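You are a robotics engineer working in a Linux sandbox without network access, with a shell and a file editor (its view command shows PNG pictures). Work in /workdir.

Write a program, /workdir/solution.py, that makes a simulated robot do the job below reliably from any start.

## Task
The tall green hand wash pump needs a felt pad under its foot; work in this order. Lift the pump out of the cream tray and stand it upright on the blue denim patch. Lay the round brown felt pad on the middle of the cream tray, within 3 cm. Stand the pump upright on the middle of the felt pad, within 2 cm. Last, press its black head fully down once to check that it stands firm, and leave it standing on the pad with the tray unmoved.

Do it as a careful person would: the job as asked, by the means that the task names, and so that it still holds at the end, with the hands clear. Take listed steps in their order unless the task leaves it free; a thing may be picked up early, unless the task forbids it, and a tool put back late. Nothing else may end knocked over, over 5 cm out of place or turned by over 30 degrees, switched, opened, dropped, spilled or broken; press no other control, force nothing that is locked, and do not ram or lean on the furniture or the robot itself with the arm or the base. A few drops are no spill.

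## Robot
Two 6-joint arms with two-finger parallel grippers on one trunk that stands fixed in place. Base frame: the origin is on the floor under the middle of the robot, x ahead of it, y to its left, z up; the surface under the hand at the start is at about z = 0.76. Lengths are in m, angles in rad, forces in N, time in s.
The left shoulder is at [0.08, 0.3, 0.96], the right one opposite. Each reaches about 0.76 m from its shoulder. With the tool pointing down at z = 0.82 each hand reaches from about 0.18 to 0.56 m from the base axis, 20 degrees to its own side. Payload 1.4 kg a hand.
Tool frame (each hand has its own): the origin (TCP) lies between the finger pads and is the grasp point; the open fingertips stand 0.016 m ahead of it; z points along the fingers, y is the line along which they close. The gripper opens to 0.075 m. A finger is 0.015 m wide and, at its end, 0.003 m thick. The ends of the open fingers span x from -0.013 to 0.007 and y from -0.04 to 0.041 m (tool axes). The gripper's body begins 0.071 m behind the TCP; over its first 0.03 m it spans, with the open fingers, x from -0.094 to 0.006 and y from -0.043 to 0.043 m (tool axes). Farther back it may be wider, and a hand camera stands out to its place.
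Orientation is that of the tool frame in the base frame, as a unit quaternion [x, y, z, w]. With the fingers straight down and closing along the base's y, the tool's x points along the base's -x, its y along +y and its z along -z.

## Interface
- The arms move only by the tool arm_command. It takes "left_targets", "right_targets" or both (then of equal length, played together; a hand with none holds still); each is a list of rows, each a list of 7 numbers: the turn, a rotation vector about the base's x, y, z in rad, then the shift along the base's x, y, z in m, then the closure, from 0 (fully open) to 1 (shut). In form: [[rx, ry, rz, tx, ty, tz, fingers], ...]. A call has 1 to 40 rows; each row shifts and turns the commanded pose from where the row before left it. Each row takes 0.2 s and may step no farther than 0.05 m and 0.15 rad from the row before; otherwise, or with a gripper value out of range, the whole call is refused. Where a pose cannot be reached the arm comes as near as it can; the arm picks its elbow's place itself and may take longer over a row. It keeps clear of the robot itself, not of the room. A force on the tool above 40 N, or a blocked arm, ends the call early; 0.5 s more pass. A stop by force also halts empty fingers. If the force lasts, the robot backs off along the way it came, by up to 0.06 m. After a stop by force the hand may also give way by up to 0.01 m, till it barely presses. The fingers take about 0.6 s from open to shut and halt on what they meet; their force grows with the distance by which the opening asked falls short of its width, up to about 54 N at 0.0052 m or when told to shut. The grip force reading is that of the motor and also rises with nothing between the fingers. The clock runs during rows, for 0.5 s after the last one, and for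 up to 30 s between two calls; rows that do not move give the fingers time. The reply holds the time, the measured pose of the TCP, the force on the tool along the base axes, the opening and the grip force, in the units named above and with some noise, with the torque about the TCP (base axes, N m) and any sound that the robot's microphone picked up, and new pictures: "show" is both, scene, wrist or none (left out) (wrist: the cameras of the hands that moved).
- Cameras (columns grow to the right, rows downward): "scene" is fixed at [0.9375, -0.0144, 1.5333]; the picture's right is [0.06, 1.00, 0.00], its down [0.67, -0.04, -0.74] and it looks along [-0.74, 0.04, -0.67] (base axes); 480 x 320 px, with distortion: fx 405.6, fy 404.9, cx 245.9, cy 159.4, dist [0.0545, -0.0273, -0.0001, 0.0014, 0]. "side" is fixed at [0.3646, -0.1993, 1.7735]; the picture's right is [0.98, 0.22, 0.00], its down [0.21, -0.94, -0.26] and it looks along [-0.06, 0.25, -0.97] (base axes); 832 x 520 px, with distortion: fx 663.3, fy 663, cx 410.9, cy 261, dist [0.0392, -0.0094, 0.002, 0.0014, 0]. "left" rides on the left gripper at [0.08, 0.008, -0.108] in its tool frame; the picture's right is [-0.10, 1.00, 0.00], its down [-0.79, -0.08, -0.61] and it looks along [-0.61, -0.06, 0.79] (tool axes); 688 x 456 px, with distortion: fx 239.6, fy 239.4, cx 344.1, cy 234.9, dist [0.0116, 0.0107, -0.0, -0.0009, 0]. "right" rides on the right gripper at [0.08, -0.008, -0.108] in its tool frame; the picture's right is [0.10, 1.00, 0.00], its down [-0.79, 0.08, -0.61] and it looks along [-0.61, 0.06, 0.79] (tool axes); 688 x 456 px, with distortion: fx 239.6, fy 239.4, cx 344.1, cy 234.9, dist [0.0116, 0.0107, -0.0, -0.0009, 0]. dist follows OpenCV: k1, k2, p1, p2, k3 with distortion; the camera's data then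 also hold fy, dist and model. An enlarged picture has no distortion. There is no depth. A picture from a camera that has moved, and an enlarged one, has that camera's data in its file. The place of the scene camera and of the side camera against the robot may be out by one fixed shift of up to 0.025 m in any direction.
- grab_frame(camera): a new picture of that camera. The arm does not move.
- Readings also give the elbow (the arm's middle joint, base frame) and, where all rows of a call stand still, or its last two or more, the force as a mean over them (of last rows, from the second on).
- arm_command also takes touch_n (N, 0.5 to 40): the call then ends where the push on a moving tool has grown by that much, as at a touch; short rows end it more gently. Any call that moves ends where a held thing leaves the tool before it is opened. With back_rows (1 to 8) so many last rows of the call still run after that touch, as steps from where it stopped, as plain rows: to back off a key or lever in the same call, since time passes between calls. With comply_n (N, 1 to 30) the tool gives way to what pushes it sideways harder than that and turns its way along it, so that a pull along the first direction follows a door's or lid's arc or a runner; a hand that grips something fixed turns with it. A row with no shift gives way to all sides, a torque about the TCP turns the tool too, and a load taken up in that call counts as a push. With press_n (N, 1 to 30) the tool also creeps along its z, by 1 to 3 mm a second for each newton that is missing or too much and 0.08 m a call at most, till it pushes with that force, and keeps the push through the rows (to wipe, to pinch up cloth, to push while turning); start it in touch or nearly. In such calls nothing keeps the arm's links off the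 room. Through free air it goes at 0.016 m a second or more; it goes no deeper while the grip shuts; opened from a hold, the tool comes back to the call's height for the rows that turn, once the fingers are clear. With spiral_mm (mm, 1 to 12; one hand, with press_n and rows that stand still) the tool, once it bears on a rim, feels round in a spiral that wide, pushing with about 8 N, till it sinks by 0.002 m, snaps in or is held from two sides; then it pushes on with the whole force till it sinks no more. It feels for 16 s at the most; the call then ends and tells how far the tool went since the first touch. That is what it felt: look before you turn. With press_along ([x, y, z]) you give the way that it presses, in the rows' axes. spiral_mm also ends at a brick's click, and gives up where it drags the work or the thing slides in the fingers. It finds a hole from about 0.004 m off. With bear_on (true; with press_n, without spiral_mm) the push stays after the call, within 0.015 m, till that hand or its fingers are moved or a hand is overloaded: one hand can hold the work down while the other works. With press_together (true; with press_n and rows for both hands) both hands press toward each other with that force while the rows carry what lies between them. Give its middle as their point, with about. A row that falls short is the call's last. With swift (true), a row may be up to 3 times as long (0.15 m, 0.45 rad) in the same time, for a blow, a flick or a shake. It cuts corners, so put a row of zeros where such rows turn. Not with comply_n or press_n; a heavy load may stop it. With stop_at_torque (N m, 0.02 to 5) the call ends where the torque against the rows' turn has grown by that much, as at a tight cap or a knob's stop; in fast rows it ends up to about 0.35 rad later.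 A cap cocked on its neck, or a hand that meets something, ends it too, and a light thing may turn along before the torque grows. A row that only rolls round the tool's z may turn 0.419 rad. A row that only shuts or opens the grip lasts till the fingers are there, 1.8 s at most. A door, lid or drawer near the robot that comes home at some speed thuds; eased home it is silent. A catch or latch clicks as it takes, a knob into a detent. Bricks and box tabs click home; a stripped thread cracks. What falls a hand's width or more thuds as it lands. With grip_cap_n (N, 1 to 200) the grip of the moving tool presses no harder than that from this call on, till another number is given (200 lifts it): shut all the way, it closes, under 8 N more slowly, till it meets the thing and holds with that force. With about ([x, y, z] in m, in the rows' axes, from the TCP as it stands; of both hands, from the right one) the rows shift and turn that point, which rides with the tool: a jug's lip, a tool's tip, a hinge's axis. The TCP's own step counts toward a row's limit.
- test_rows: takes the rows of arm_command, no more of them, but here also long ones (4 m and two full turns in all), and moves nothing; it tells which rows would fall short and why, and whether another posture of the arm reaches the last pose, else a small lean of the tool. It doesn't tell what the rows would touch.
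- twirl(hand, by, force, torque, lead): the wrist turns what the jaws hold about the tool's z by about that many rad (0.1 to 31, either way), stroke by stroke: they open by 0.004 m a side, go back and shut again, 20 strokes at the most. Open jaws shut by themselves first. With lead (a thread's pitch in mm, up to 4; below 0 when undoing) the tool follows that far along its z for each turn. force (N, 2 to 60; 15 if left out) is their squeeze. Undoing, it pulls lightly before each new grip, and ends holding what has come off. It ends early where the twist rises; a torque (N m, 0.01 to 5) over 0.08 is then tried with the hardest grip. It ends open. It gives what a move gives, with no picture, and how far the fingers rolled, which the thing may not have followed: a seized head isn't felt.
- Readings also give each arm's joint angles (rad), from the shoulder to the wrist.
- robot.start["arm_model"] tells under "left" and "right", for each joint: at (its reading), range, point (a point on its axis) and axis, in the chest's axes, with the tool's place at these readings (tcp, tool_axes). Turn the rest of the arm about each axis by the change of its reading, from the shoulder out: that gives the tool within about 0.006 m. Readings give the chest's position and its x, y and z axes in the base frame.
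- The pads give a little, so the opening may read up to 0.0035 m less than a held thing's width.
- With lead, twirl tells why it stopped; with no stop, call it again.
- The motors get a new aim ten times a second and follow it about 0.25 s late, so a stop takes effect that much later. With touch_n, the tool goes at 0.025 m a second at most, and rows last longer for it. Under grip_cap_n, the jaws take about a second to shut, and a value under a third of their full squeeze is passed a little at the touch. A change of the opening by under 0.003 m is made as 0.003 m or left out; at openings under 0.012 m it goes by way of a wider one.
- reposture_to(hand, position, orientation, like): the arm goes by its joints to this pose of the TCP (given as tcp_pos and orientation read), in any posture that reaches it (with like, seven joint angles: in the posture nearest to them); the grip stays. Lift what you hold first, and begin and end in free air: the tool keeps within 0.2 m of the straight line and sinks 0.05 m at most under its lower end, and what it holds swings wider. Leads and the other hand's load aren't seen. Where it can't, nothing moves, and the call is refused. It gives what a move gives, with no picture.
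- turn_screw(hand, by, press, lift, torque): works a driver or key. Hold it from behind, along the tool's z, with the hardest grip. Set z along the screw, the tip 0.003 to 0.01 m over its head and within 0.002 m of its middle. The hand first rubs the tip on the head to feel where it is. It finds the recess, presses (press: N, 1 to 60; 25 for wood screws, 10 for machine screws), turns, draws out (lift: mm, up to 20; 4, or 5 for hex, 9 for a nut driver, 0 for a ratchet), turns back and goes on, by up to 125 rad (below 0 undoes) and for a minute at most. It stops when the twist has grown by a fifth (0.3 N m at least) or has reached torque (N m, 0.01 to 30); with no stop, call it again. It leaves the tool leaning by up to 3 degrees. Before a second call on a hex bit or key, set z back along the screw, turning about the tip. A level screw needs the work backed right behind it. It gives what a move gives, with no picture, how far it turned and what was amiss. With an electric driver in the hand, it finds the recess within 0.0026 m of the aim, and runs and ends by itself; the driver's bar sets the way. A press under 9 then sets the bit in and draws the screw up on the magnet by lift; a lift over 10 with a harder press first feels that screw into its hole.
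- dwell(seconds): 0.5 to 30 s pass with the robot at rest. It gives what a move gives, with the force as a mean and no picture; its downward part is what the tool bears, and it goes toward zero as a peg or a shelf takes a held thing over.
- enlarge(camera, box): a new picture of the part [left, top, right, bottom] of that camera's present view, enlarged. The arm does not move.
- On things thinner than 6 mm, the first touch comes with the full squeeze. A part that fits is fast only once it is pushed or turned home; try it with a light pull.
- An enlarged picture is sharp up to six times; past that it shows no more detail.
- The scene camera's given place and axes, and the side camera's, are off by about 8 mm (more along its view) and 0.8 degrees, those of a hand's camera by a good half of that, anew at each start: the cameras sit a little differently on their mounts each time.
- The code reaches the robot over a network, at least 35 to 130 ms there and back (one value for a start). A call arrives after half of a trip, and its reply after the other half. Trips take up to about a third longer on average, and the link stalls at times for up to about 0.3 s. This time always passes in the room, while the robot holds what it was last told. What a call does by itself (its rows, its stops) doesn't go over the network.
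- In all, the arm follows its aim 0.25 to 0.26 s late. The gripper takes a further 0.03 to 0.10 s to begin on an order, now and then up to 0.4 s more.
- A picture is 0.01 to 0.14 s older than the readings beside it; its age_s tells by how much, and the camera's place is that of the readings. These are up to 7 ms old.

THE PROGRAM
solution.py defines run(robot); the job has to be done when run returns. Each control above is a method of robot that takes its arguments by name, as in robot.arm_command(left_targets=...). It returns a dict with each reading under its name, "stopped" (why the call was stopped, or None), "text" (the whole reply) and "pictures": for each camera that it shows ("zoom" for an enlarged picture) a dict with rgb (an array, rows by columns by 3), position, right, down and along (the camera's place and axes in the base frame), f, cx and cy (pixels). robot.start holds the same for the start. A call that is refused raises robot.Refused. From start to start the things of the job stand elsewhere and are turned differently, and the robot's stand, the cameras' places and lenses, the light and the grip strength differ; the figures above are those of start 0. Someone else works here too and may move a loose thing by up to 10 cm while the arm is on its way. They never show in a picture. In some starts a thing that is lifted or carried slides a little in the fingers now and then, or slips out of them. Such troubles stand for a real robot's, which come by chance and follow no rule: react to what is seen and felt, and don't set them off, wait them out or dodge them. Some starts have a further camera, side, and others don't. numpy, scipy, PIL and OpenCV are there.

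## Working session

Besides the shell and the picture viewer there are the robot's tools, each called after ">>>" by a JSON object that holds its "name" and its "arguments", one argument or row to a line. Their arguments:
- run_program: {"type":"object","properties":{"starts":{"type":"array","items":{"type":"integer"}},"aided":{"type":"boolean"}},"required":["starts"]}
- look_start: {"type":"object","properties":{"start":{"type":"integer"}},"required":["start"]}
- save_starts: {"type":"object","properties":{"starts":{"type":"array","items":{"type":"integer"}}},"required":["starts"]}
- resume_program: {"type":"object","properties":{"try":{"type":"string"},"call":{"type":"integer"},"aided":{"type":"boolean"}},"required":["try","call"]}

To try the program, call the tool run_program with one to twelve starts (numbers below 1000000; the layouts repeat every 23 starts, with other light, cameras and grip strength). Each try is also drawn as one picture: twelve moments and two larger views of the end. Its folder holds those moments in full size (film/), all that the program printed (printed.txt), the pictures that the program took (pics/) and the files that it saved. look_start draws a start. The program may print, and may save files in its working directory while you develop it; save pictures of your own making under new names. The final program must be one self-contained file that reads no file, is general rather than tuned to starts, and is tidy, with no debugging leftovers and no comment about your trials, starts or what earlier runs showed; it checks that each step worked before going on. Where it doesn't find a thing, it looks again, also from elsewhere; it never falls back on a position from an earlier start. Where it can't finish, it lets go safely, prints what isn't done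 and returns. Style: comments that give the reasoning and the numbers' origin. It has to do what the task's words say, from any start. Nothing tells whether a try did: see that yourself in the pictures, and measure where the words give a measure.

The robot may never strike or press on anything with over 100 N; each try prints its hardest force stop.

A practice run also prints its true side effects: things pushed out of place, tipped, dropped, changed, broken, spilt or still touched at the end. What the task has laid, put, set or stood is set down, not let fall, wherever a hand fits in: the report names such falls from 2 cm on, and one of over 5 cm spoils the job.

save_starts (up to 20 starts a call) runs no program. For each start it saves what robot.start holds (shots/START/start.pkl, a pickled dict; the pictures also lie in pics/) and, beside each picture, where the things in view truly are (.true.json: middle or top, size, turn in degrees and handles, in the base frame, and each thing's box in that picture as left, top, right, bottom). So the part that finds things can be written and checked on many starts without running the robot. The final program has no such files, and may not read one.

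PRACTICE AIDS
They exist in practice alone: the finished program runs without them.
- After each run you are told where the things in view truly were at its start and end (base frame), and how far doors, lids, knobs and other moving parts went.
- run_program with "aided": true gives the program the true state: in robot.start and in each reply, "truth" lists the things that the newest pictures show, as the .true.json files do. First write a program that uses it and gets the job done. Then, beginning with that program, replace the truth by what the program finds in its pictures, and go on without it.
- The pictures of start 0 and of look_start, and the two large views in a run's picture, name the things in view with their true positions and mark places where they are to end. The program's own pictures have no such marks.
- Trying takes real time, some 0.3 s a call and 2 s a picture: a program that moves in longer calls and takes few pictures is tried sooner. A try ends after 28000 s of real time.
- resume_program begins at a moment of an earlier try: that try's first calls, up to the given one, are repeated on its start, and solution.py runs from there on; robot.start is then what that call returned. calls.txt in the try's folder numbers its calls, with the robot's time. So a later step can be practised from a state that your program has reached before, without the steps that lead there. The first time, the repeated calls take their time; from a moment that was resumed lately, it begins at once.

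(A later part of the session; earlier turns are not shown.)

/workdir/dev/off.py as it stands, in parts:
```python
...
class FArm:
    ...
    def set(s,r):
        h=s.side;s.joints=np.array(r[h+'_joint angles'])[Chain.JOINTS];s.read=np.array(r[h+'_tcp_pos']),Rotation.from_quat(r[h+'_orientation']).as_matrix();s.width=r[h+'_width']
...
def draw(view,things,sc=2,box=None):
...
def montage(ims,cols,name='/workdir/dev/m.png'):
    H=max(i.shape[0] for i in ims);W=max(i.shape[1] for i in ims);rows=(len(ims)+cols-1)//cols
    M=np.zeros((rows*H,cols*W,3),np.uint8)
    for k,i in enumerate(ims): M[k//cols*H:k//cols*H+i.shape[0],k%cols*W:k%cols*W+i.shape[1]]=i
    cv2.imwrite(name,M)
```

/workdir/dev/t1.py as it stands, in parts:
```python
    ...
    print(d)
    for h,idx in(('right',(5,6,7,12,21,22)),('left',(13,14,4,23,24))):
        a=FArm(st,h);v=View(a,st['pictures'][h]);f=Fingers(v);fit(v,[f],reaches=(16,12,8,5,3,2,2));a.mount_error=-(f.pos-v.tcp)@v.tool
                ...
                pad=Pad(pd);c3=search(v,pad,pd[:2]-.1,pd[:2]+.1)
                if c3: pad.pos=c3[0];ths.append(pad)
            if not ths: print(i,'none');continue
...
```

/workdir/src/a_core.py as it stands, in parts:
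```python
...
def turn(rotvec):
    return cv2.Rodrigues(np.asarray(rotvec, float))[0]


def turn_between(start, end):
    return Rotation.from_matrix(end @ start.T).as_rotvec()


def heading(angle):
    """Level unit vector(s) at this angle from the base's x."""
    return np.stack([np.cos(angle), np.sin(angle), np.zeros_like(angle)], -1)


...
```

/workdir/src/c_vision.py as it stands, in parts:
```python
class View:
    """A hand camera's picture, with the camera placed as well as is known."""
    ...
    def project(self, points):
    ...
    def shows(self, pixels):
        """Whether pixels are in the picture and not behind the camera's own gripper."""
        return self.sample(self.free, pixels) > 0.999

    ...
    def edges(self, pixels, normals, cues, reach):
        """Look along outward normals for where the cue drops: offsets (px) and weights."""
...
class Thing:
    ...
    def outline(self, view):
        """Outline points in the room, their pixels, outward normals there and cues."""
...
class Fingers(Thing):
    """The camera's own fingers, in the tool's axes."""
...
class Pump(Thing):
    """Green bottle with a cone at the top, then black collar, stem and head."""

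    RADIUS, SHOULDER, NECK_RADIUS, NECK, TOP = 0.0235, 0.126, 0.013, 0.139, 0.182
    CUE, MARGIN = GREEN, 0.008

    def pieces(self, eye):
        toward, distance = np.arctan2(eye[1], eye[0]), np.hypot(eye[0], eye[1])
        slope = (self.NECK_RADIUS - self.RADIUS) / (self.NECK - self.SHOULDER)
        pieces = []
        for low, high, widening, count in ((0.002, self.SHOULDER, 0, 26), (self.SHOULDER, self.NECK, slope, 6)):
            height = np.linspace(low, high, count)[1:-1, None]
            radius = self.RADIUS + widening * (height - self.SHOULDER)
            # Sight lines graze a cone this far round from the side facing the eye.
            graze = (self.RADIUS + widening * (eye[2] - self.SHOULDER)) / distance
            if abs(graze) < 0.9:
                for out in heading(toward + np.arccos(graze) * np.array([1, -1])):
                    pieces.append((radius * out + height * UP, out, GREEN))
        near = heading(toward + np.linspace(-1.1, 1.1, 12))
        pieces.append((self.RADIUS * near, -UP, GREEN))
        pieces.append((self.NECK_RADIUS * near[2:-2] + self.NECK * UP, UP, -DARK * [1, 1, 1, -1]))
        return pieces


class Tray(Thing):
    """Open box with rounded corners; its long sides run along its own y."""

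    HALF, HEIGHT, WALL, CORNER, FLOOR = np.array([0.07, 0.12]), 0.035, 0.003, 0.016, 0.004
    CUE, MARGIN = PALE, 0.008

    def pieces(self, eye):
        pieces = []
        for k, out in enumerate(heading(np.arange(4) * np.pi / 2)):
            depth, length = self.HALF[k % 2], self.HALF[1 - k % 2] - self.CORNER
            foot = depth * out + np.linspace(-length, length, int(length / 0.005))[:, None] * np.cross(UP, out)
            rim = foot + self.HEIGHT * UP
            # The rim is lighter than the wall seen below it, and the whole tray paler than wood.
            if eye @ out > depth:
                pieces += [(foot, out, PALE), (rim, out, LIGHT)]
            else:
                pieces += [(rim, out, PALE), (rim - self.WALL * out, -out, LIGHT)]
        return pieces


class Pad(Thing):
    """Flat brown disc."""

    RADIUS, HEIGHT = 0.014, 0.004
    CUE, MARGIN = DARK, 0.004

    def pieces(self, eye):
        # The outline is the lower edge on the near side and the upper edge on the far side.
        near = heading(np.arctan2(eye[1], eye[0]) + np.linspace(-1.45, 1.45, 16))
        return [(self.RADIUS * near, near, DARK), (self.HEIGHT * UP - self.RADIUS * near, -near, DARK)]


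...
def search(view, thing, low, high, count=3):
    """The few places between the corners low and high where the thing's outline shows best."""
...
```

View /workdir/dev/m.png

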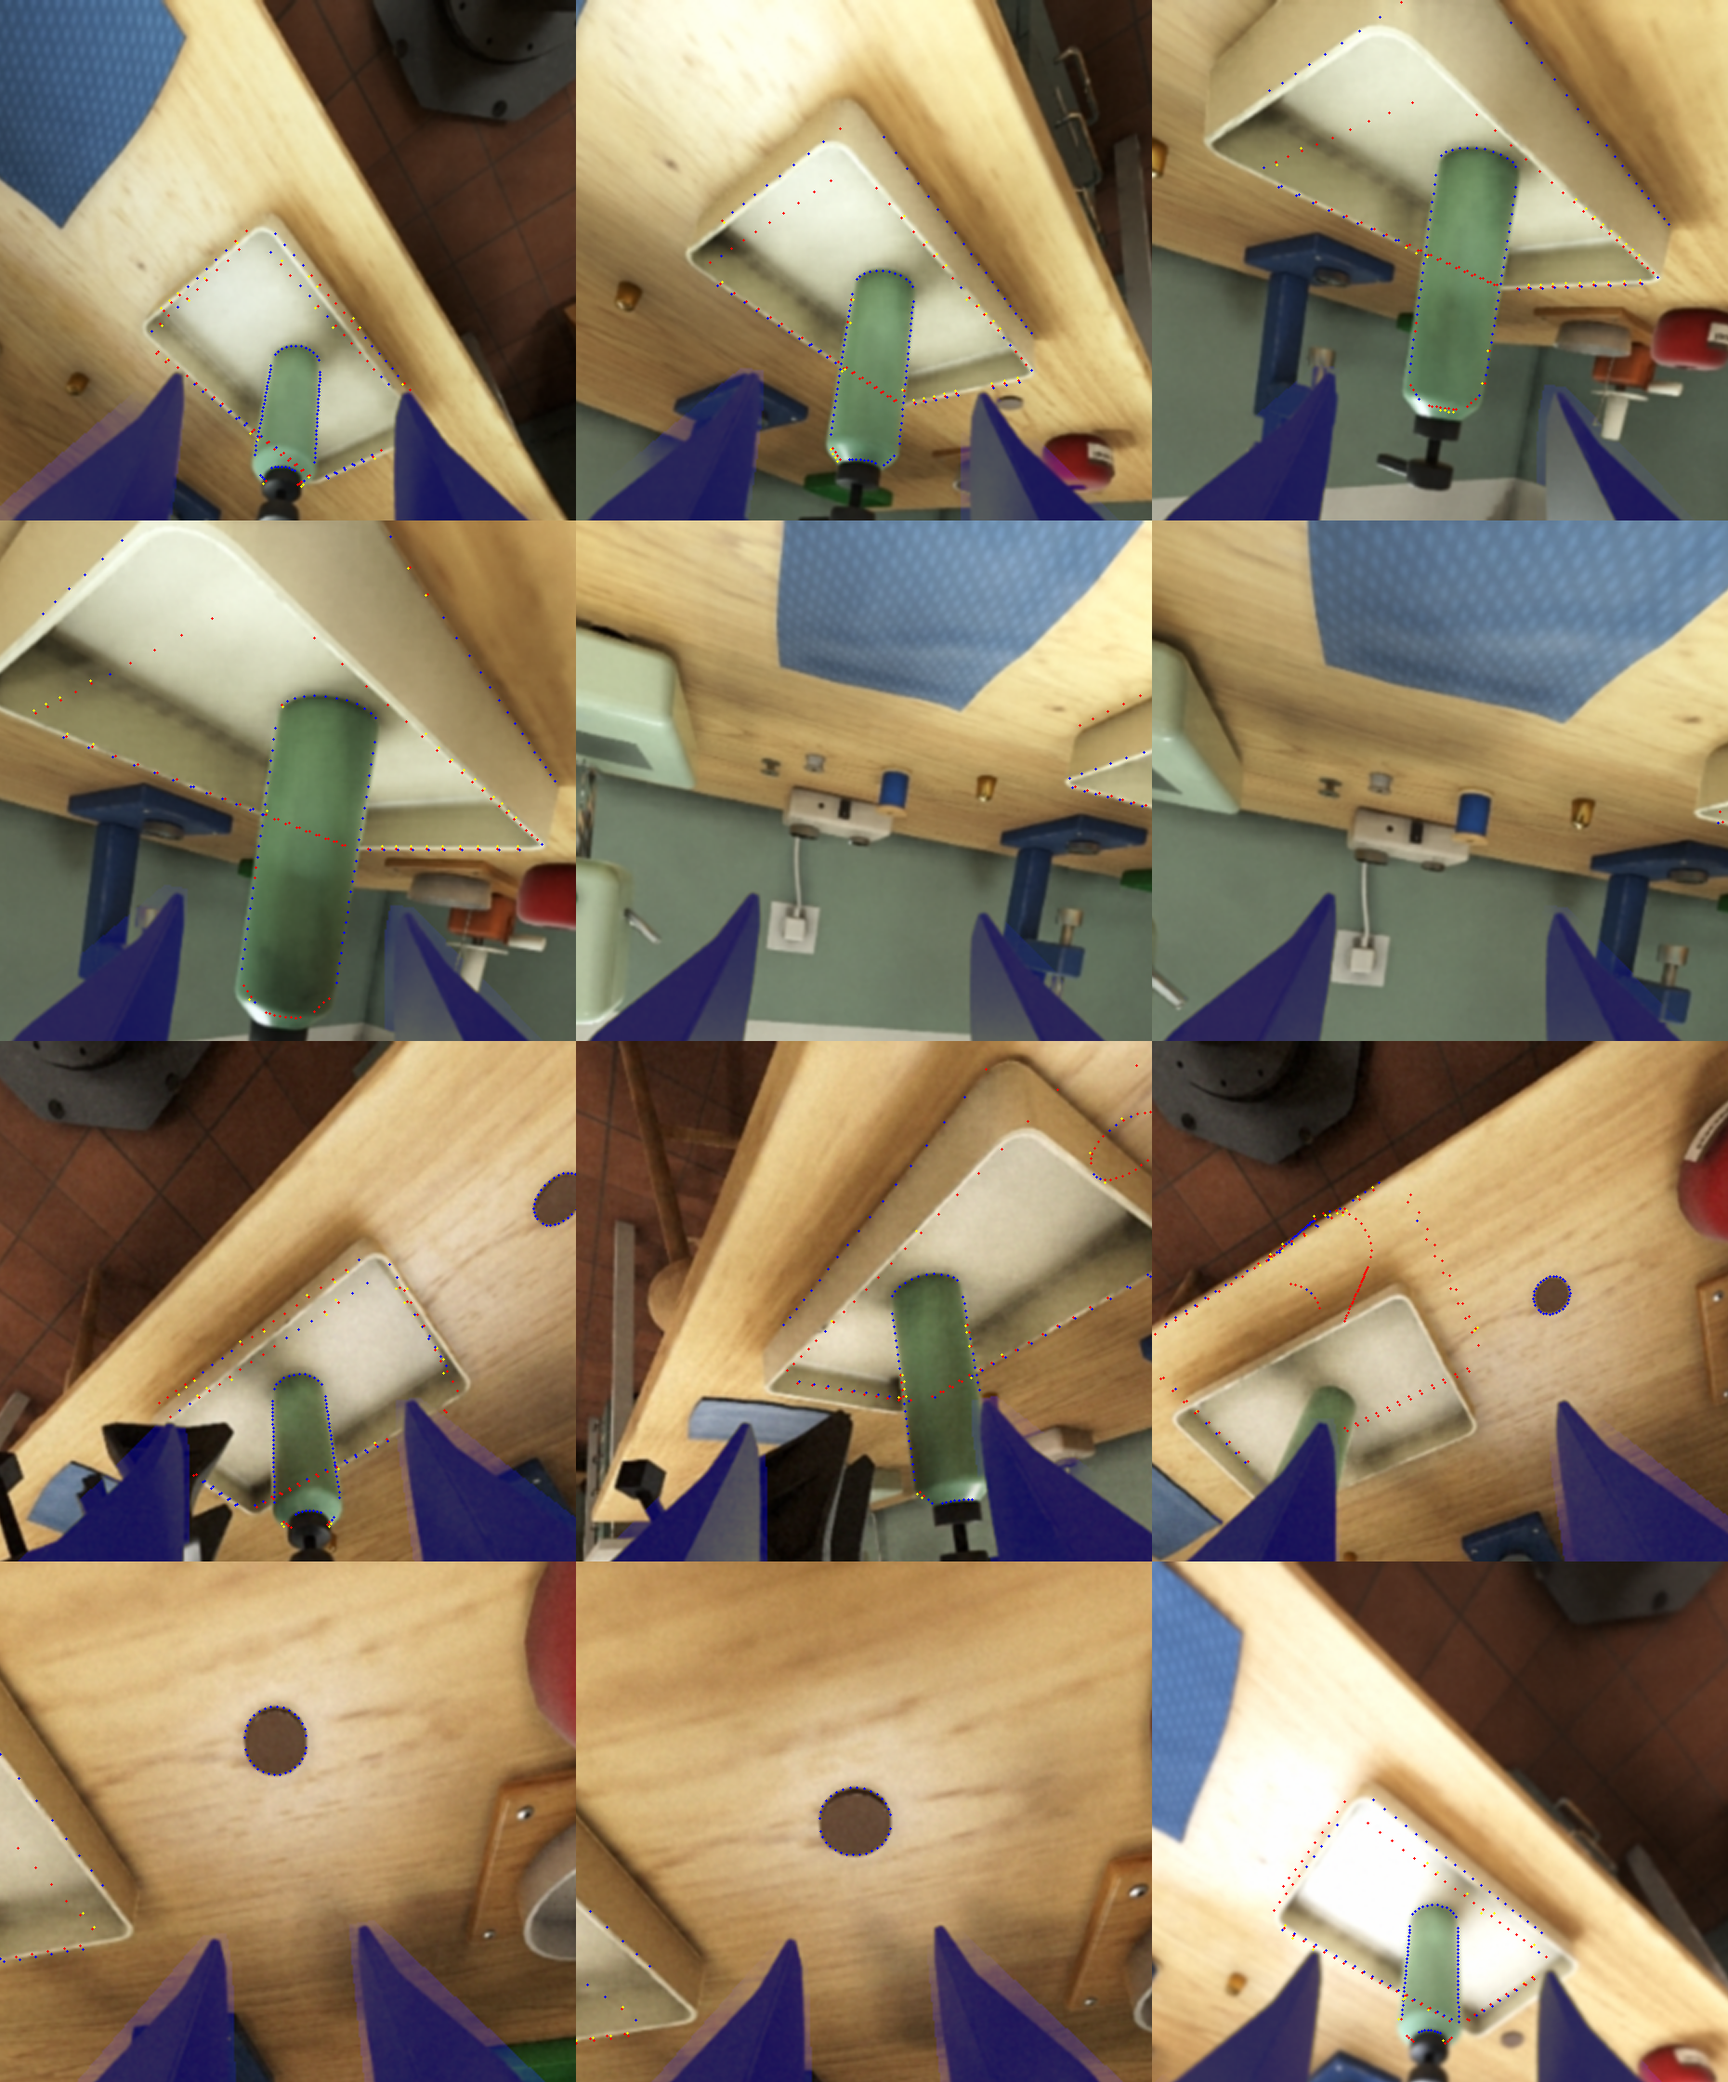

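```bash
cd /workdir/dev; cat > t2.py <<'E'
from off import *
import time
logs=[pickle.load(open(d+'/log.pkl','rb')) for d in sorted(glob.glob('../runs/004_*'))]
def go(show=False):
  out=[];ims=[];keep=[]
  for log in logs:
    st=log[0][2];th={t['name']:t for t in st['truth']}
    P=np.r_[th['hand wash pump']['centre'][:2],.764]
    for h,idx in(('right',(6,7,12)),('left',(14,))):
        a=FArm(st,h);v=View(a,st['pictures'][h]);f=Fingers(v);fit(v,[f],reaches=(16,12,8,5,3,2,2));a.mount_error=-(f.pos-v.tcp)@v.tool
        for i in idx:
            r=log[i][2];a.set(r);v=View(a,r['pictures'][h])
            pump=Pump(P);c=search(v,pump,P[:2]-.08,P[:2]+.08)
            pump.pos=c[0];a.offset,D=fit(v,[pump],True,(14,10,7,5,3))
            tray=Tray([*pump.pos[:2],.76]);ths=[pump,tray]
            a.offset,D=fit(v,ths,True,(12,10,7,5,3,2,2))
            out.append([pump.support,tray.support,*(tray.pos-pump.pos)[:2]*1000]);keep.append((v,ths))
            ims.append(draw(v,ths,2,(190,0,500,280)))
  return np.array(out),ims,keep
if __name__=='__main__':
  for r in(0.0235,0.0225,0.0215,0.0205):
    Pump.RADIUS=r;o,ims,_=go();print(r,np.median(o,0),o.mean(0))
    if r==0.0215: montage(ims[:6],3)
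E
python3 t2.py
```

```text
0.0235 [ 0.8   0.51 -0.65 -1.76] [ 0.8   0.51 -0.6  -0.29]
0.0225 [ 0.94  0.51  1.51 -0.51] [ 0.93  0.49  1.48 -0.23]
0.0215 [0.86 0.48 2.83 0.22] [0.84 0.47 2.85 0.75]
0.0205 [0.57 0.46 3.17 1.25] [0.6  0.47 3.58 1.56]
```

View /workdir/dev/m.png

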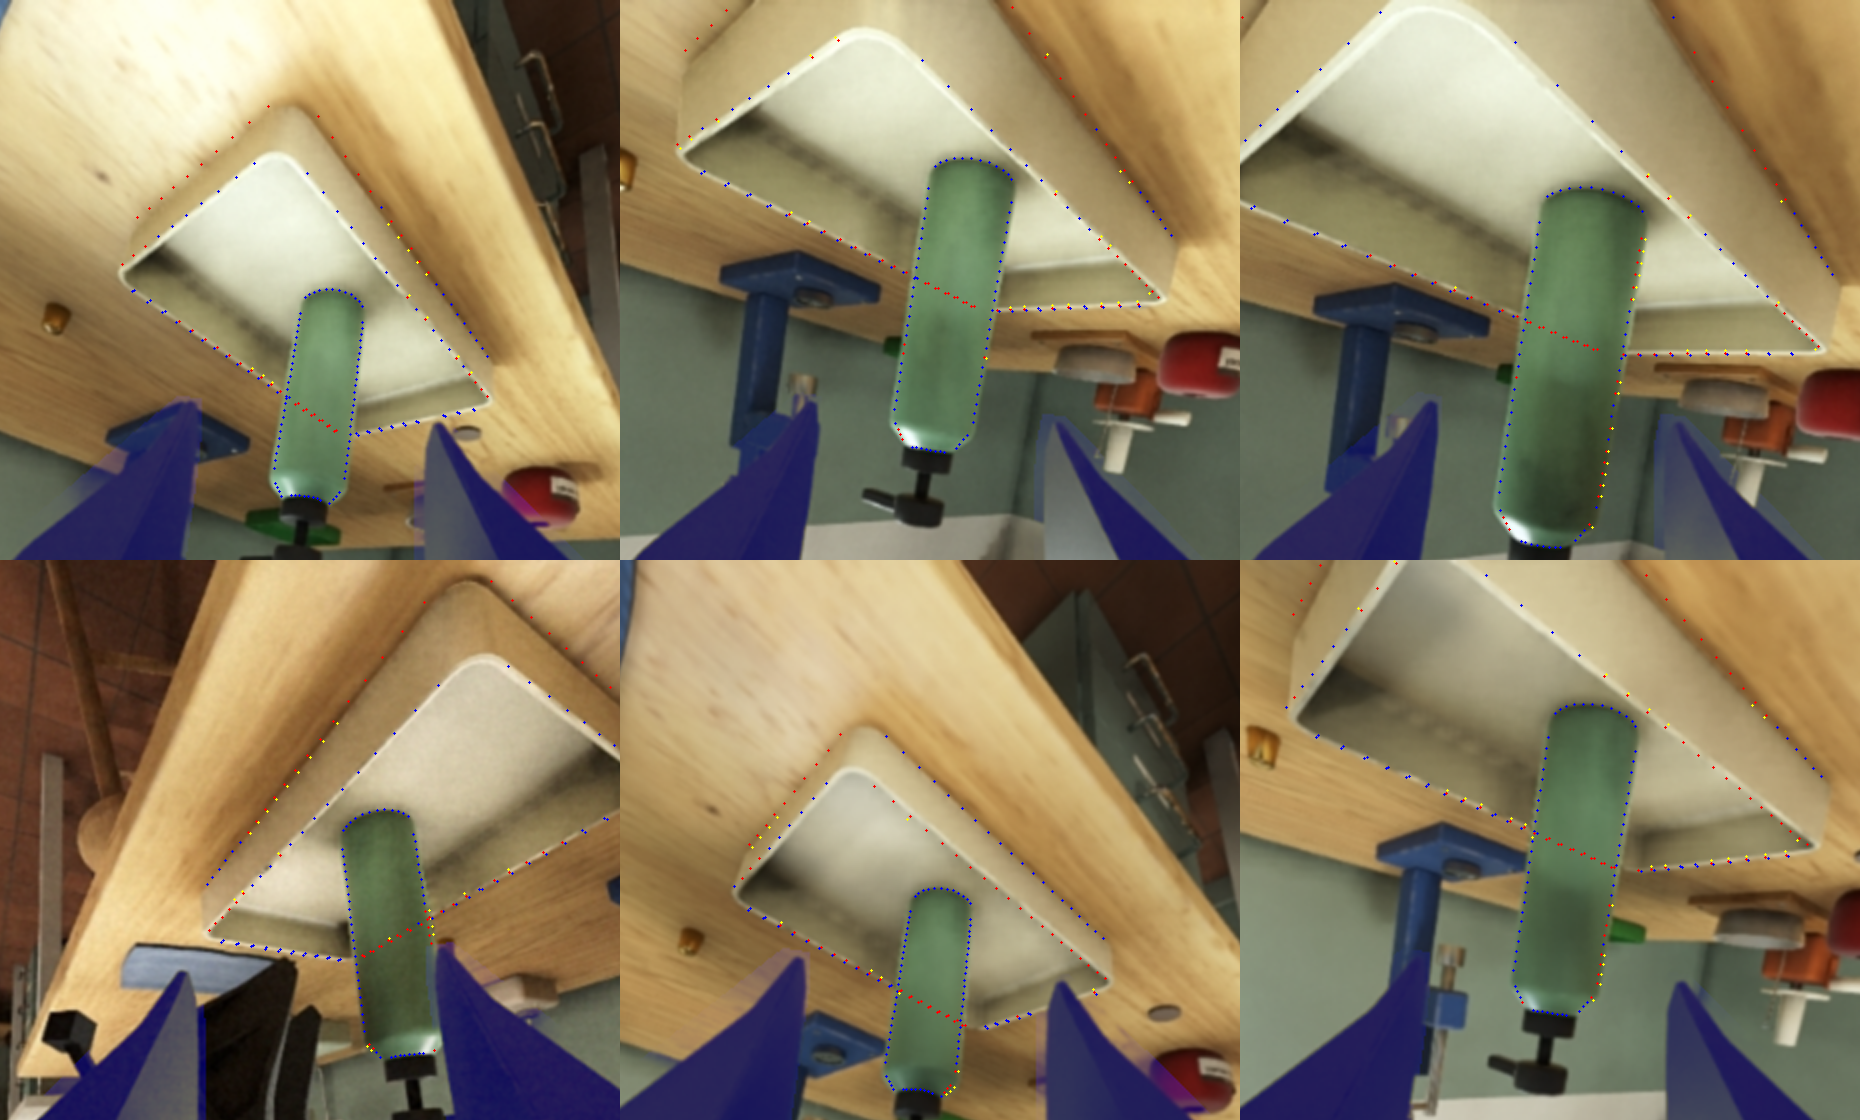

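```bash
cd /workdir/src; python3 - <<'E'
s=open('c_vision.py').read()
s=s.replace("= 0.0235, 0.126,","= 0.0225, 0.126,")
s=s.replace("""pieces += [(foot, out, PALE), (rim, out, LIGHT)]""","""pieces += [(foot - self.TAPER * out, out, PALE), (rim, out, LIGHT)]""")
s=s.replace("    CUE, MARGIN = PALE","    TAPER = 0.003\n    CUE, MARGIN = PALE")
s=s.replace("int(length / 0.005)","(10, 20)[1 - k % 2]")
open('c_vision.py','w').write(s)
E
cd ../dev; cat > t3.py <<'E'
from t2 import *
names=['RADIUS','SHOULDER','NECK_RADIUS','NECK']
def getp(): return np.r_[[getattr(Pump,n) for n in names],Tray.HALF,Tray.HEIGHT,Tray.WALL,Tray.TAPER,Tray.FLOOR]
def setp(p):
    for n,x in zip(names,p): setattr(Pump,n,x)
    Tray.HALF=p[4:6].copy();Tray.HEIGHT,Tray.WALL,Tray.TAPER,Tray.FLOOR=p[6:]
_,_,keep=go();p0=getp();sig=np.array([2,3,2,3,2,.01,2,2,3,1])*1e-3
for it,reach in enumerate([6,5,4,4,3,3,2,2,2,2]):
    p=getp();A=np.diag(sig**-2.);b=A@(p0-p);back=[];sup=[]
    for v,(pump,tray) in keep:
        tray.axes=np.eye(3);pump.axes=np.eye(3)
        def model():
            tray.pos=np.r_[pump.pos[:2],.76];pump.pos[2]=.76+Tray.FLOOR
            return [np.concatenate(z) for z in zip(pump.outline(v),tray.outline(v))]
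        pts,px,n,cues=model();o,w=v.edges(px,n,cues,reach);w=w*v.shows(px)
        rows=[]
        for j in range(len(p)):
            q=p.copy();q[j]+=1e-5;setp(q);rows.append(((model()[1]-px)*n).sum(1)/1e-5)
        setp(p);model();S=np.array(rows).T
        sl=np.stack([((v.project(pts+1e-4*e)-px)*n).sum(1) for e in np.eye(3)],1)/1e-4
        C=-np.c_[sl,np.cross(pts-v.eye,sl)];t=w/(1+(o/(.3*reach))**2)
        Hc=np.linalg.inv(C.T@(C*t[:,None])+np.eye(6)*1e2);B=C.T@(S*t[:,None]);g=C.T@(t*o)
        A+=S.T@(S*t[:,None])-B.T@Hc@B;b+=S.T@(t*o)-B.T@Hc@g;back.append((Hc,B,g))
        pump.dbg=px,px+o[:,None]*n,w,o,v.shows(px),cues;sup.append(np.c_[o,w,cues[:,1]])
    d=np.linalg.solve(A,b)*(it>1);setp(p+d)
    for (v,_),(Hc,B,g) in zip(keep,back):
        x=Hc@(g-B@d);v.eye=v.eye+x[:3];v.axes=turn(x[3:])@v.axes
    sup=np.vstack(sup);print((getp()*1000).round(2),[(c,'%.2f'%np.mean((abs(sup[sup[:,2]==c,0])<1.2)&(sup[sup[:,2]==c,1]>0)),'%.2f'%np.median(abs(sup[(sup[:,2]==c)&(sup[:,1]>0),0]))) for c in np.unique(sup[:,2])])
montage([draw(v,t[:1],3,(190,0,500,280)) for v,t in (keep[1],keep[3],keep[12],keep[13])],2)
pickle.dump([(v.eye,v.axes,t[0].pos) for v,t in keep],open('cams.pkl','wb'))
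E
python3 t3.py | sed 's/np.float64//g'
```

```text
[ 22.5 126.   13.  139.   70.  120.   35.    3.    3.    4. ] [((0.0), '0.50', '0.77'), ((0.33), '0.28', '1.60'), ((1.5), '0.89', '0.32')]
[ 22.5 126.   13.  139.   70.  120.   35.    3.    3.    4. ] [((0.0), '0.63', '0.34'), ((0.33), '0.43', '1.11'), ((1.5), '0.87', '0.44')]
[ 22.28 127.01  12.68 138.8   70.21 120.    32.66   5.95   2.29   2.74] [((0.0), '0.64', '0.25'), ((0.33), '0.48', '0.99'), ((1.5), '0.87', '0.47')]
[ 22.24 127.06  12.75 138.79  70.38 120.    31.52   6.4    1.75   1.75] [((0.0), '0.69', '0.19'), ((0.33), '0.70', '0.34'), ((1.5), '0.91', '0.30')]
[ 22.24 127.24  12.74 138.84  70.44 120.    30.82   6.47   1.29   1.06] [((0.0), '0.70', '0.19'), ((0.33), '0.72', '0.28'), ((1.5), '0.91', '0.29')]
[ 22.24 127.3   12.72 138.87  70.46 120.    30.44   6.51   1.02   0.69] [((0.0), '0.70', '0.17'), ((0.33), '0.71', '0.25'), ((1.5), '0.90', '0.28')]
[ 22.24 127.39  12.71 138.9   70.45 120.    30.37   6.5    0.96   0.62] [((0.0), '0.70', '0.17'), ((0.33), '0.72', '0.23'), ((1.5), '0.90', '0.28')]
[ 22.24 127.44  12.7  138.92  70.45 120.    30.34   6.51   0.94   0.59] [((0.0), '0.70', '0.16'), ((0.33), '0.72', '0.23'), ((1.5), '0.90', '0.27')]
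[ 22.24 127.46  12.7  138.92  70.45 120.    30.31   6.51   0.92   0.56] [((0.0), '0.70', '0.15'), ((0.33), '0.72', '0.23'), ((1.5), '0.90', '0.27')]
[ 22.24 127.47  12.7  138.92  70.45 120.    30.3    6.51   0.92   0.55] [((0.0), '0.70', '0.15'), ((0.33), '0.72', '0.23'), ((1.5), '0.90', '0.27')]
```

View /workdir/dev/m.png

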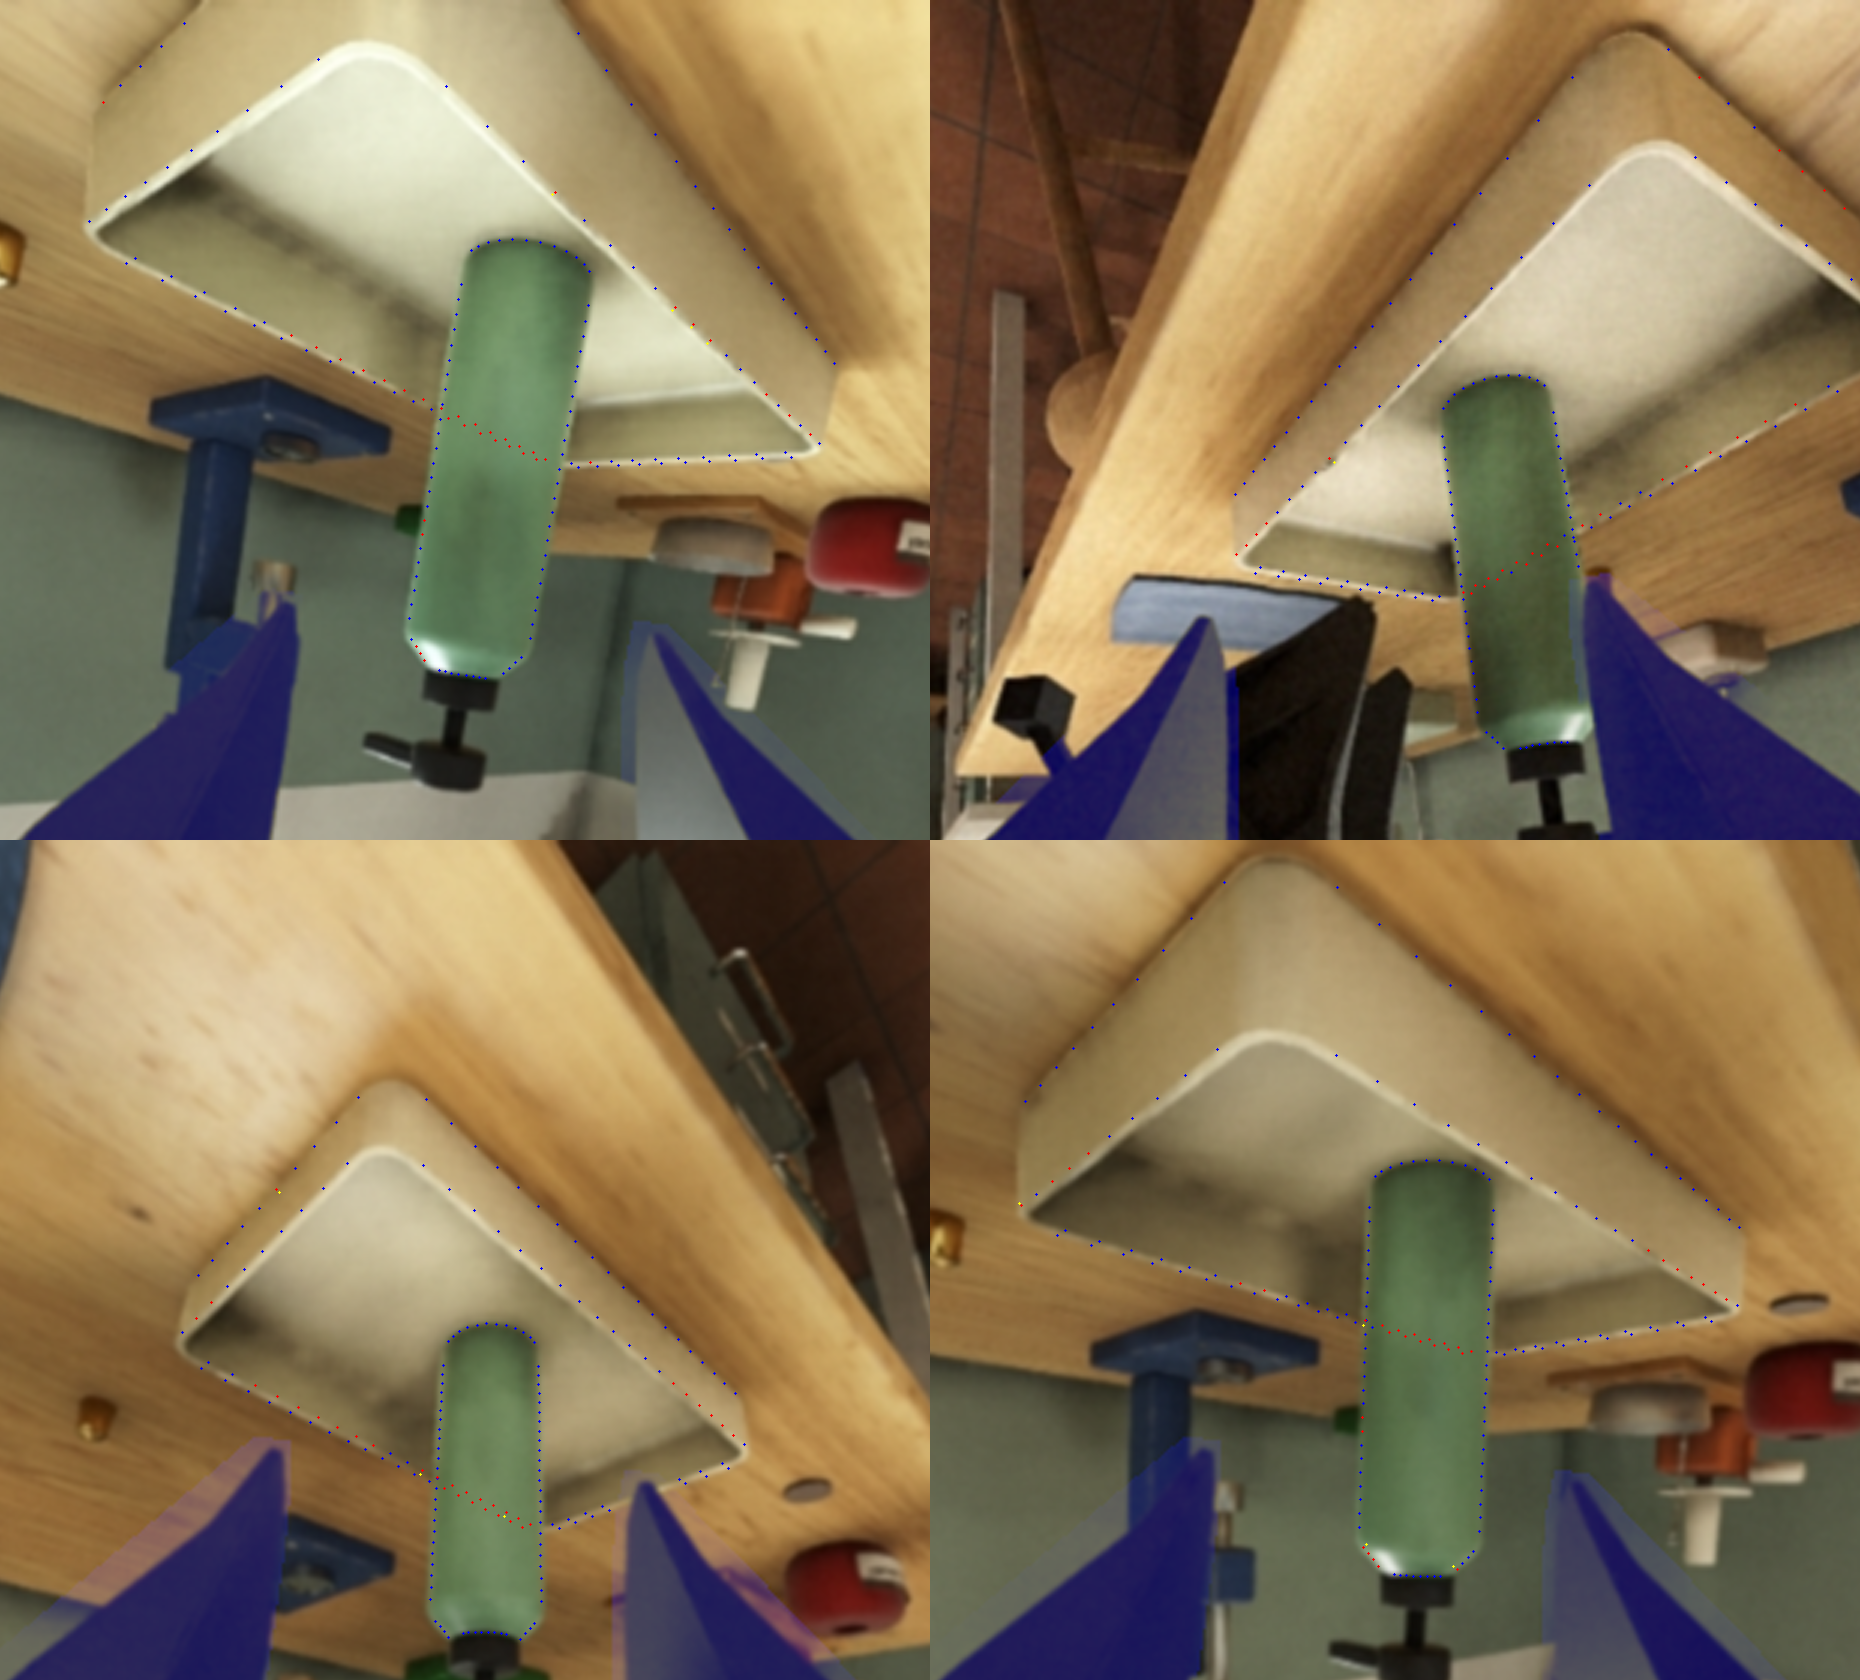

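```bash
cd /workdir/src; python3 - <<'E'
s=open('c_vision.py').read()
s=s.replace("= 0.0225, 0.126, 0.013, 0.139, 0.182","= 0.0223, 0.1275, 0.0127, 0.139, 0.182")
a=s.index("    HALF, HEIGHT, WALL");b=s.index("class Pad")
s=s[:a]+'''    HALF, CORNER, RIM, FLOOR = np.array([0.0704, 0.12]), 0.016, 0.034, 0.004
    CUE, MARGIN = PALE, 0.008

    def pieces(self, eye):
        pieces = []
        for k, out in enumerate(heading(np.arange(4) * np.pi / 2)):
            depth, length = self.HALF[k % 2], self.HALF[1 - k % 2] - self.CORNER
            side = depth * out + np.linspace(-length, length, (24, 14)[k % 2])[:, None] * np.cross(UP, out)
            if eye @ out > depth:
                # A near wall shows down to the floor's level, and is darker than the rim above it.
                pieces += [(side + self.FLOOR * UP, out, PALE), (side + self.RIM * UP, out, LIGHT)]
            else:
                pieces.append((side + self.RIM * UP, out, PALE))
        return pieces


'''+s[b:]
open('c_vision.py','w').write(s)
E
cd ../dev; sed -i "s/('left',(13,14,4,23,24))/('left',(13,14,23,24))/; s/if c3: pad.pos=c3\[0\];ths.append(pad)/if c3 and i!=14: pad.pos=c3[0];ths.append(pad)/" t1.py; python3 t1.py ../runs/004_start{0,22,8,13}
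```

```text
../runs/004_start0
5 r n 3 0.06s dz  -2.1 dtilt [-3.45 -0.87] off [ 0.1  0.3  0.2  1.2  3.  -0.9] Pump 0.95/72 [ 5.1 -3.2] Tray 0.81/80 [5.3 1. ]
6 r n 3 0.06s dz  -4.1 dtilt [-1.44 -0.39] off [-0.   0.5  0.7  0.9  3.  -3.4] Pump 1.00/76 [ 0.7 -5.5] Tray 0.66/73 [1.4 6.5]
7 r n 3 0.07s dz  -1.4 dtilt [0.27 0.2 ] off [ 0.   0.6  1.1  0.5  3.1 -3. ] Pump 0.93/71 [-0.1 -8.2] Tray 0.73/78 [ 1.  -1.9]
12 r n 3 0.07s dz   0.2 dtilt [0.08 0.24] off [ 0.   0.4  1.2  0.8  2.9 -2.8] Pump 0.92/70 [-2.9 -8.1] Tray 0.56/60 [-1.   9.7]
21 r n 3 0.06s dz   3.2 dtilt [ 0.14 -0.49] off [ 0.1  0.4  0.8  0.7  2.9 -2.8] Pump 0.89/68 [  1.9 -10.8] Tray 0.78/69 [  3.1 -10.8]
22 r n 3 0.05s dz   2.5 dtilt [-0.18 -0.49] off [ 0.1  0.2  0.6  0.5  3.1 -3. ] Pump 0.83/48 [ 1.1 -8.9] Tray 0.88/49 [ 6.5 -5.6]
13 l n 3 0.07s dz   0.7 dtilt [ 0.56 -0.74] off [ 0.  -0.1 -0.1 -0.2  0.8 -0.4] Pump 0.95/72 [4.7 2.3] Tray 0.75/76 [4.5 1.1] Pad 1.00/32 [-0.6  3.9]
14 l n 3 0.06s dz  -2.4 dtilt [ 0.66 -0.71] off [ 0.  -0.1  0.5 -0.6  0.6 -2.3] Pump 1.00/62 [1.2 2.3] Tray 0.71/65 [ 2.2 55.8]
23 l n 3 0.06s dz   3.7 dtilt [-0.08 -0.58] off [ 0.1 -0.8  0.6 -0.6  0.6 -2.2] Pump 0.89/57 [0.  4.7] Tray 0.70/51 [  0.9 -16.4] Pad 1.00/32 [2.4 4.5]
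24 l n 3 0.06s dz   1.2 dtilt [-0.44 -0.55] off [ 0.  -1.   0.7 -1.1  0.1 -2.2] Pump 0.71/34 [ 2.7 -3. ] Tray 0.42/27 [  9.7 -31.5] Pad 1.00/32 [5.6 1.6]
../runs/004_start22
5 r n 3 0.06s dz   1.6 dtilt [-0.74  1.06] off [-0.  -0.2 -0.1  1.5  0.   0.1] Pump 0.97/74 [-2.6  6.7] Tray 0.61/65 [8.2 8.6]
6 r n 3 0.06s dz  -3.6 dtilt [0.65 0.89] off [0.  0.  0.4 1.2 0.1 2.2] Pump 0.95/72 [-2.4  2.8] Tray 0.76/87 [-2.9  9.6]
7 r n 3 0.06s dz  -1.2 dtilt [-0.12 -0.01] off [0.  0.1 0.6 1.  0.  2. ] Pump 0.87/66 [-4.3  2.6] Tray 0.77/85 [-3.7 14.8]
12 r n 3 0.07s dz  -0.9 dtilt [-0.45 -0.1 ] off [0.  0.3 0.5 1.1 0.2 1.6] Pump 0.84/64 [-5.4  1.7] Tray 0.51/58 [45.1  4.9]
21 r n 3 0.06s dz   1.0 dtilt [-0.11 -0.09] off [0.1 0.4 0.3 1.2 0.3 1.5] Pump 0.80/61 [-0.9 -2.7] Tray 0.67/47 [-0.4 -4.8]
22 r n 0 0.05s dz   4.8 dtilt [-0.02 -0.62] off [ 0.1 -0.4  0.2  1.3  0.3  1.5] Tray 0.98/43 [13.5  8.8]
13 l n 3 0.06s dz   0.9 dtilt [ 0.52 -0.18] off [-0.  -0.1 -0.1  0.3  0.5 -0. ] Pump 0.97/74 [ 4.1 -4. ] Tray 0.44/42 [15.8 42.1] Pad 1.00/32 [ 3.6 -1.3]
14 l n 3 0.06s dz  -4.5 dtilt [0.29 0.54] off [-0.   0.2  0.5  0.1  0.5 -0. ] Pump 0.98/60 [-0.7  0.6] Tray 0.44/49 [ 26.6 -13.5]
23 l n 2 0.05s dz   4.7 dtilt [0.71 0.02] off [ 0.1 -0.5  0.7  0.8  1.2 -0. ] Pump 0.79/31 [-2.9  2.3] Tray 0.62/33 [ 13.3 -15.9] Pad 1.00/32 [-3.3  2.3]
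24 l n 0 0.05s dz   0.7 dtilt [-0.1  -0.15] off [ 0.1 -0.6  0.7  0.7  1.2 -0. ] Tray 0.77/36 [ -2.1 -25.8] Pad 1.00/32 [-2.   0.6]
../runs/004_start8
5 r n 3 0.05s dz   0.2 dtilt [ 4.46 -1.17] off [-0.1  0.1 -0.1 -3.7 -2.6  0.5] Pump 0.99/75 [12.7 16.5] Tray 0.64/69 [12. 22.]
6 r n 3 0.06s dz  -3.1 dtilt [-0.24  0.11] off [-0.1  0.3  0.2 -4.  -2.6  0.3] Pump 0.99/75 [11.1 15.7] Tray 0.73/83 [10.8 24.8]
7 r n 3 0.06s dz  -2.2 dtilt [-0.57 -0.02] off [-0.2  0.4  0.3 -3.8 -2.8 -0.2] Pump 0.93/71 [ 7.  12.9] Tray 0.75/59 [ 7.5 20.5]
12 r n 3 0.06s dz  -0.2 dtilt [-0.53  0.04] off [-0.2  0.1  0.4 -3.2 -2.7 -0.6] Pump 0.88/67 [8.1 8.3] Tray 0.75/55 [8.1 8. ]
21 r n 3 0.05s dz   5.2 dtilt [ 0.21 -0.32] off [-0.2  0.5 -1.  -2.7 -2.8 -0.5] Pump 0.96/73 [11.4  7.5] Tray 0.83/80 [12.4  8.4]
22 r n 3 0.05s dz   1.0 dtilt [-0.04 -0.07] off [-0.2  0.4 -1.  -2.5 -2.7 -0.5] Pump 0.84/64 [12.1  7.1] Tray 0.84/48 [13.6  8.5]
13 l n 3 0.05s dz  -0.2 dtilt [2.68 3.17] off [ 0.   0.2  0.2  3.6  1.  -0.3] Pump 0.96/73 [-13.1  -1.2] Tray 0.62/46 [-13.2  -0.1] Pad 1.00/32 [-10.    2.2]
14 l n 3 0.06s dz  -1.3 dtilt [-0.96  0.79] off [0.1 0.2 0.5 3.3 0.9 1.6] Pump 0.83/60 [-13.5   1.6] Tray 0.71/78 [-12.5  -5.1]
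23 l n 3 0.05s dz   2.7 dtilt [0.37 0.56] off [ 0.1 -0.5  0.8  4.3  1.3  1.7] Pump 0.94/66 [-16.6   5.3] Tray 0.66/55 [-15. -12.] Pad 1.00/32 [-19.9   3.6]
24 l n 3 0.05s dz   1.1 dtilt [ 0.07 -0.22] off [ 0.1 -0.7  0.8  4.2  1.4  1.8] Pump 0.90/44 [-15.6   3.3] Tray 0.67/41 [-14.2 -21.6] Pad 1.00/32 [-18.5   2.3]
../runs/004_start13
5 r n 3 0.05s dz  -0.8 dtilt [-2.47  1.68] off [-0.   0.2  0.1  2.5  0.9 -0.1] Pump 0.96/73 [-11.9   5.6] Tray 0.77/76 [-12.2   8.7]
6 r n 3 0.05s dz  -2.5 dtilt [0.63 0.58] off [0.  0.2 0.7 2.1 0.9 1.6] Pump 0.93/71 [-9.8  2.5] Tray 0.76/87 [-9.5 11.3]
7 r n 3 0.06s dz  -2.1 dtilt [-0.21  0.23] off [0.  0.3 1.  2.  0.9 1.5] Pump 0.86/65 [-13.9   0.4] Tray 0.73/83 [-11.5  18.5]
12 r n 3 0.06s dz  -0.5 dtilt [-0.41 -0.28] off [0.  0.4 0.9 2.  1.1 1. ] Pump 0.89/68 [-14.5  -0.6] Tray 0.48/55 [27.4  9.9]
21 r n 3 0.06s dz   1.6 dtilt [ 0.09 -0.05] off [0.1 0.7 0.4 2.1 1.  1.1] Pump 0.87/66 [-10.3  -3.7] Tray 0.69/46 [-8.5 -2.5]
22 r n 0 0.05s dz   4.2 dtilt [ 0.04 -0.65] off [0.1 0.1 0.2 2.2 1.  1.1] Tray 0.98/44 [4.2 4.7]
13 l n 3 0.06s dz   0.4 dtilt [ 0.81 -0.87] off [ 0.  -0.  -0.  -0.1  1.2 -0.1] Pump 0.97/74 [ 3.1 -6.8] Tray 0.60/61 [13.6 -9.1] Pad 1.00/32 [ 9.3 -1.1]
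14 l n 3 0.07s dz  -2.9 dtilt [-0.49  2.03] off [0.1 0.2 0.1 0.3 1.5 2.9] Pump 0.98/62 [1.5 2.2] Tray 0.41/45 [ 24. -14.]
23 l n 3 0.06s dz   4.0 dtilt [-1.54  0.2 ] off [-0.2 -0.7  0.3  0.6 -0.6  1.6] Pump 1.00/30 [ -2.7 -11.5] Tray 0.80/78 [ -3.5 -23.4] Pad 1.00/32 [-2.6 -5. ]
24 l n 0 0.06s dz   0.1 dtilt [0.07 0.09] off [-0.3 -0.8  0.3  0.7 -0.6  1.5] Tray 0.53/47 [ 22.8 -32.3] Pad 1.00/32 [-2.6 -5. ]
```

```bash
cd /workdir/dev; cat > t4.py <<'E'
from off import *
ims=[]
for s,h,i in((0,'right',6),(0,'right',12),(22,'left',13),(13,'left',14),(13,'right',7),(8,'left',23)):
    log=pickle.load(open(f'../runs/004_start{s}/log.pkl','rb'));st=log[0][2];th={t['name']:t for t in st['truth']}
    P=np.r_[th['hand wash pump']['centre'][:2],.764]
    a=FArm(st,h);v=View(a,st['pictures'][h]);f=Fingers(v);fit(v,[f],reaches=(16,12,8,5,3,2,2));a.mount_error=-(f.pos-v.tcp)@v.tool
    r=log[i][2];a.set(r);v=View(a,r['pictures'][h])
    pump=Pump(P);c=search(v,pump,P[:2]-.08,P[:2]+.08)
    pump.pos=c[0];a.offset,D=fit(v,[pump],True,(14,10,7,5,3))
    tray=Tray([*pump.pos[:2],.76]);c2=search(v,tray,pump.pos[:2]-.06,pump.pos[:2]+.06);print([((c-pump.pos)*1000).round() for c in c2])
    tray.pos=c2[0];fit(v,[pump,tray],True);print(tray.support,(tray.pos-pump.pos)*1000,np.degrees(turn_between(np.eye(3),tray.axes)))
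    ims.append(draw(v,[tray],2,(190,0,500,280)))
montage(ims,3)
E
python3 t4.py
```

```text
[array([ 3., 11., -4.]), array([ -1., -39.,  -4.]), array([-58.,  10.,  -4.])]
0.6396396396396397 [ 0.62 11.46 -4.22] [-0.03 -0.03 -2.26]
[array([ 0., 14., -4.]), array([30., 14., -4.]), array([  2., -22.,  -4.])]
0.6728971962616822 [ 0.75 17.34 -4.07] [0.03 0.02 0.15]
[array([12., 50., -4.]), array([12., -6., -4.]), array([-58., -42.,  -4.])]
0.4375 [11.66 45.98 -3.97] [-0.   -0.    0.24]
[array([  4., -18.,  -4.]), array([ 4., 46., -4.]), array([-58.,  54.,  -4.])]
0.631578947368421 [ -0.18 -16.44  -4.31] [-0.01  0.   -1.91]
[array([ 0., 16., -4.]), array([ -2., -22.,  -4.]), array([42., 18., -4.])]
0.7368421052631579 [ 2.18 18.41 -5.29] [-0.05 -0.05 -0.37]
[array([  2., -16.,  -4.]), array([ 2., 58., -4.]), array([ 26., -22.,  -4.])]
0.5783132530120482 [  1.24 -17.89  -4.71] [-0.02  0.02 -0.76]
```

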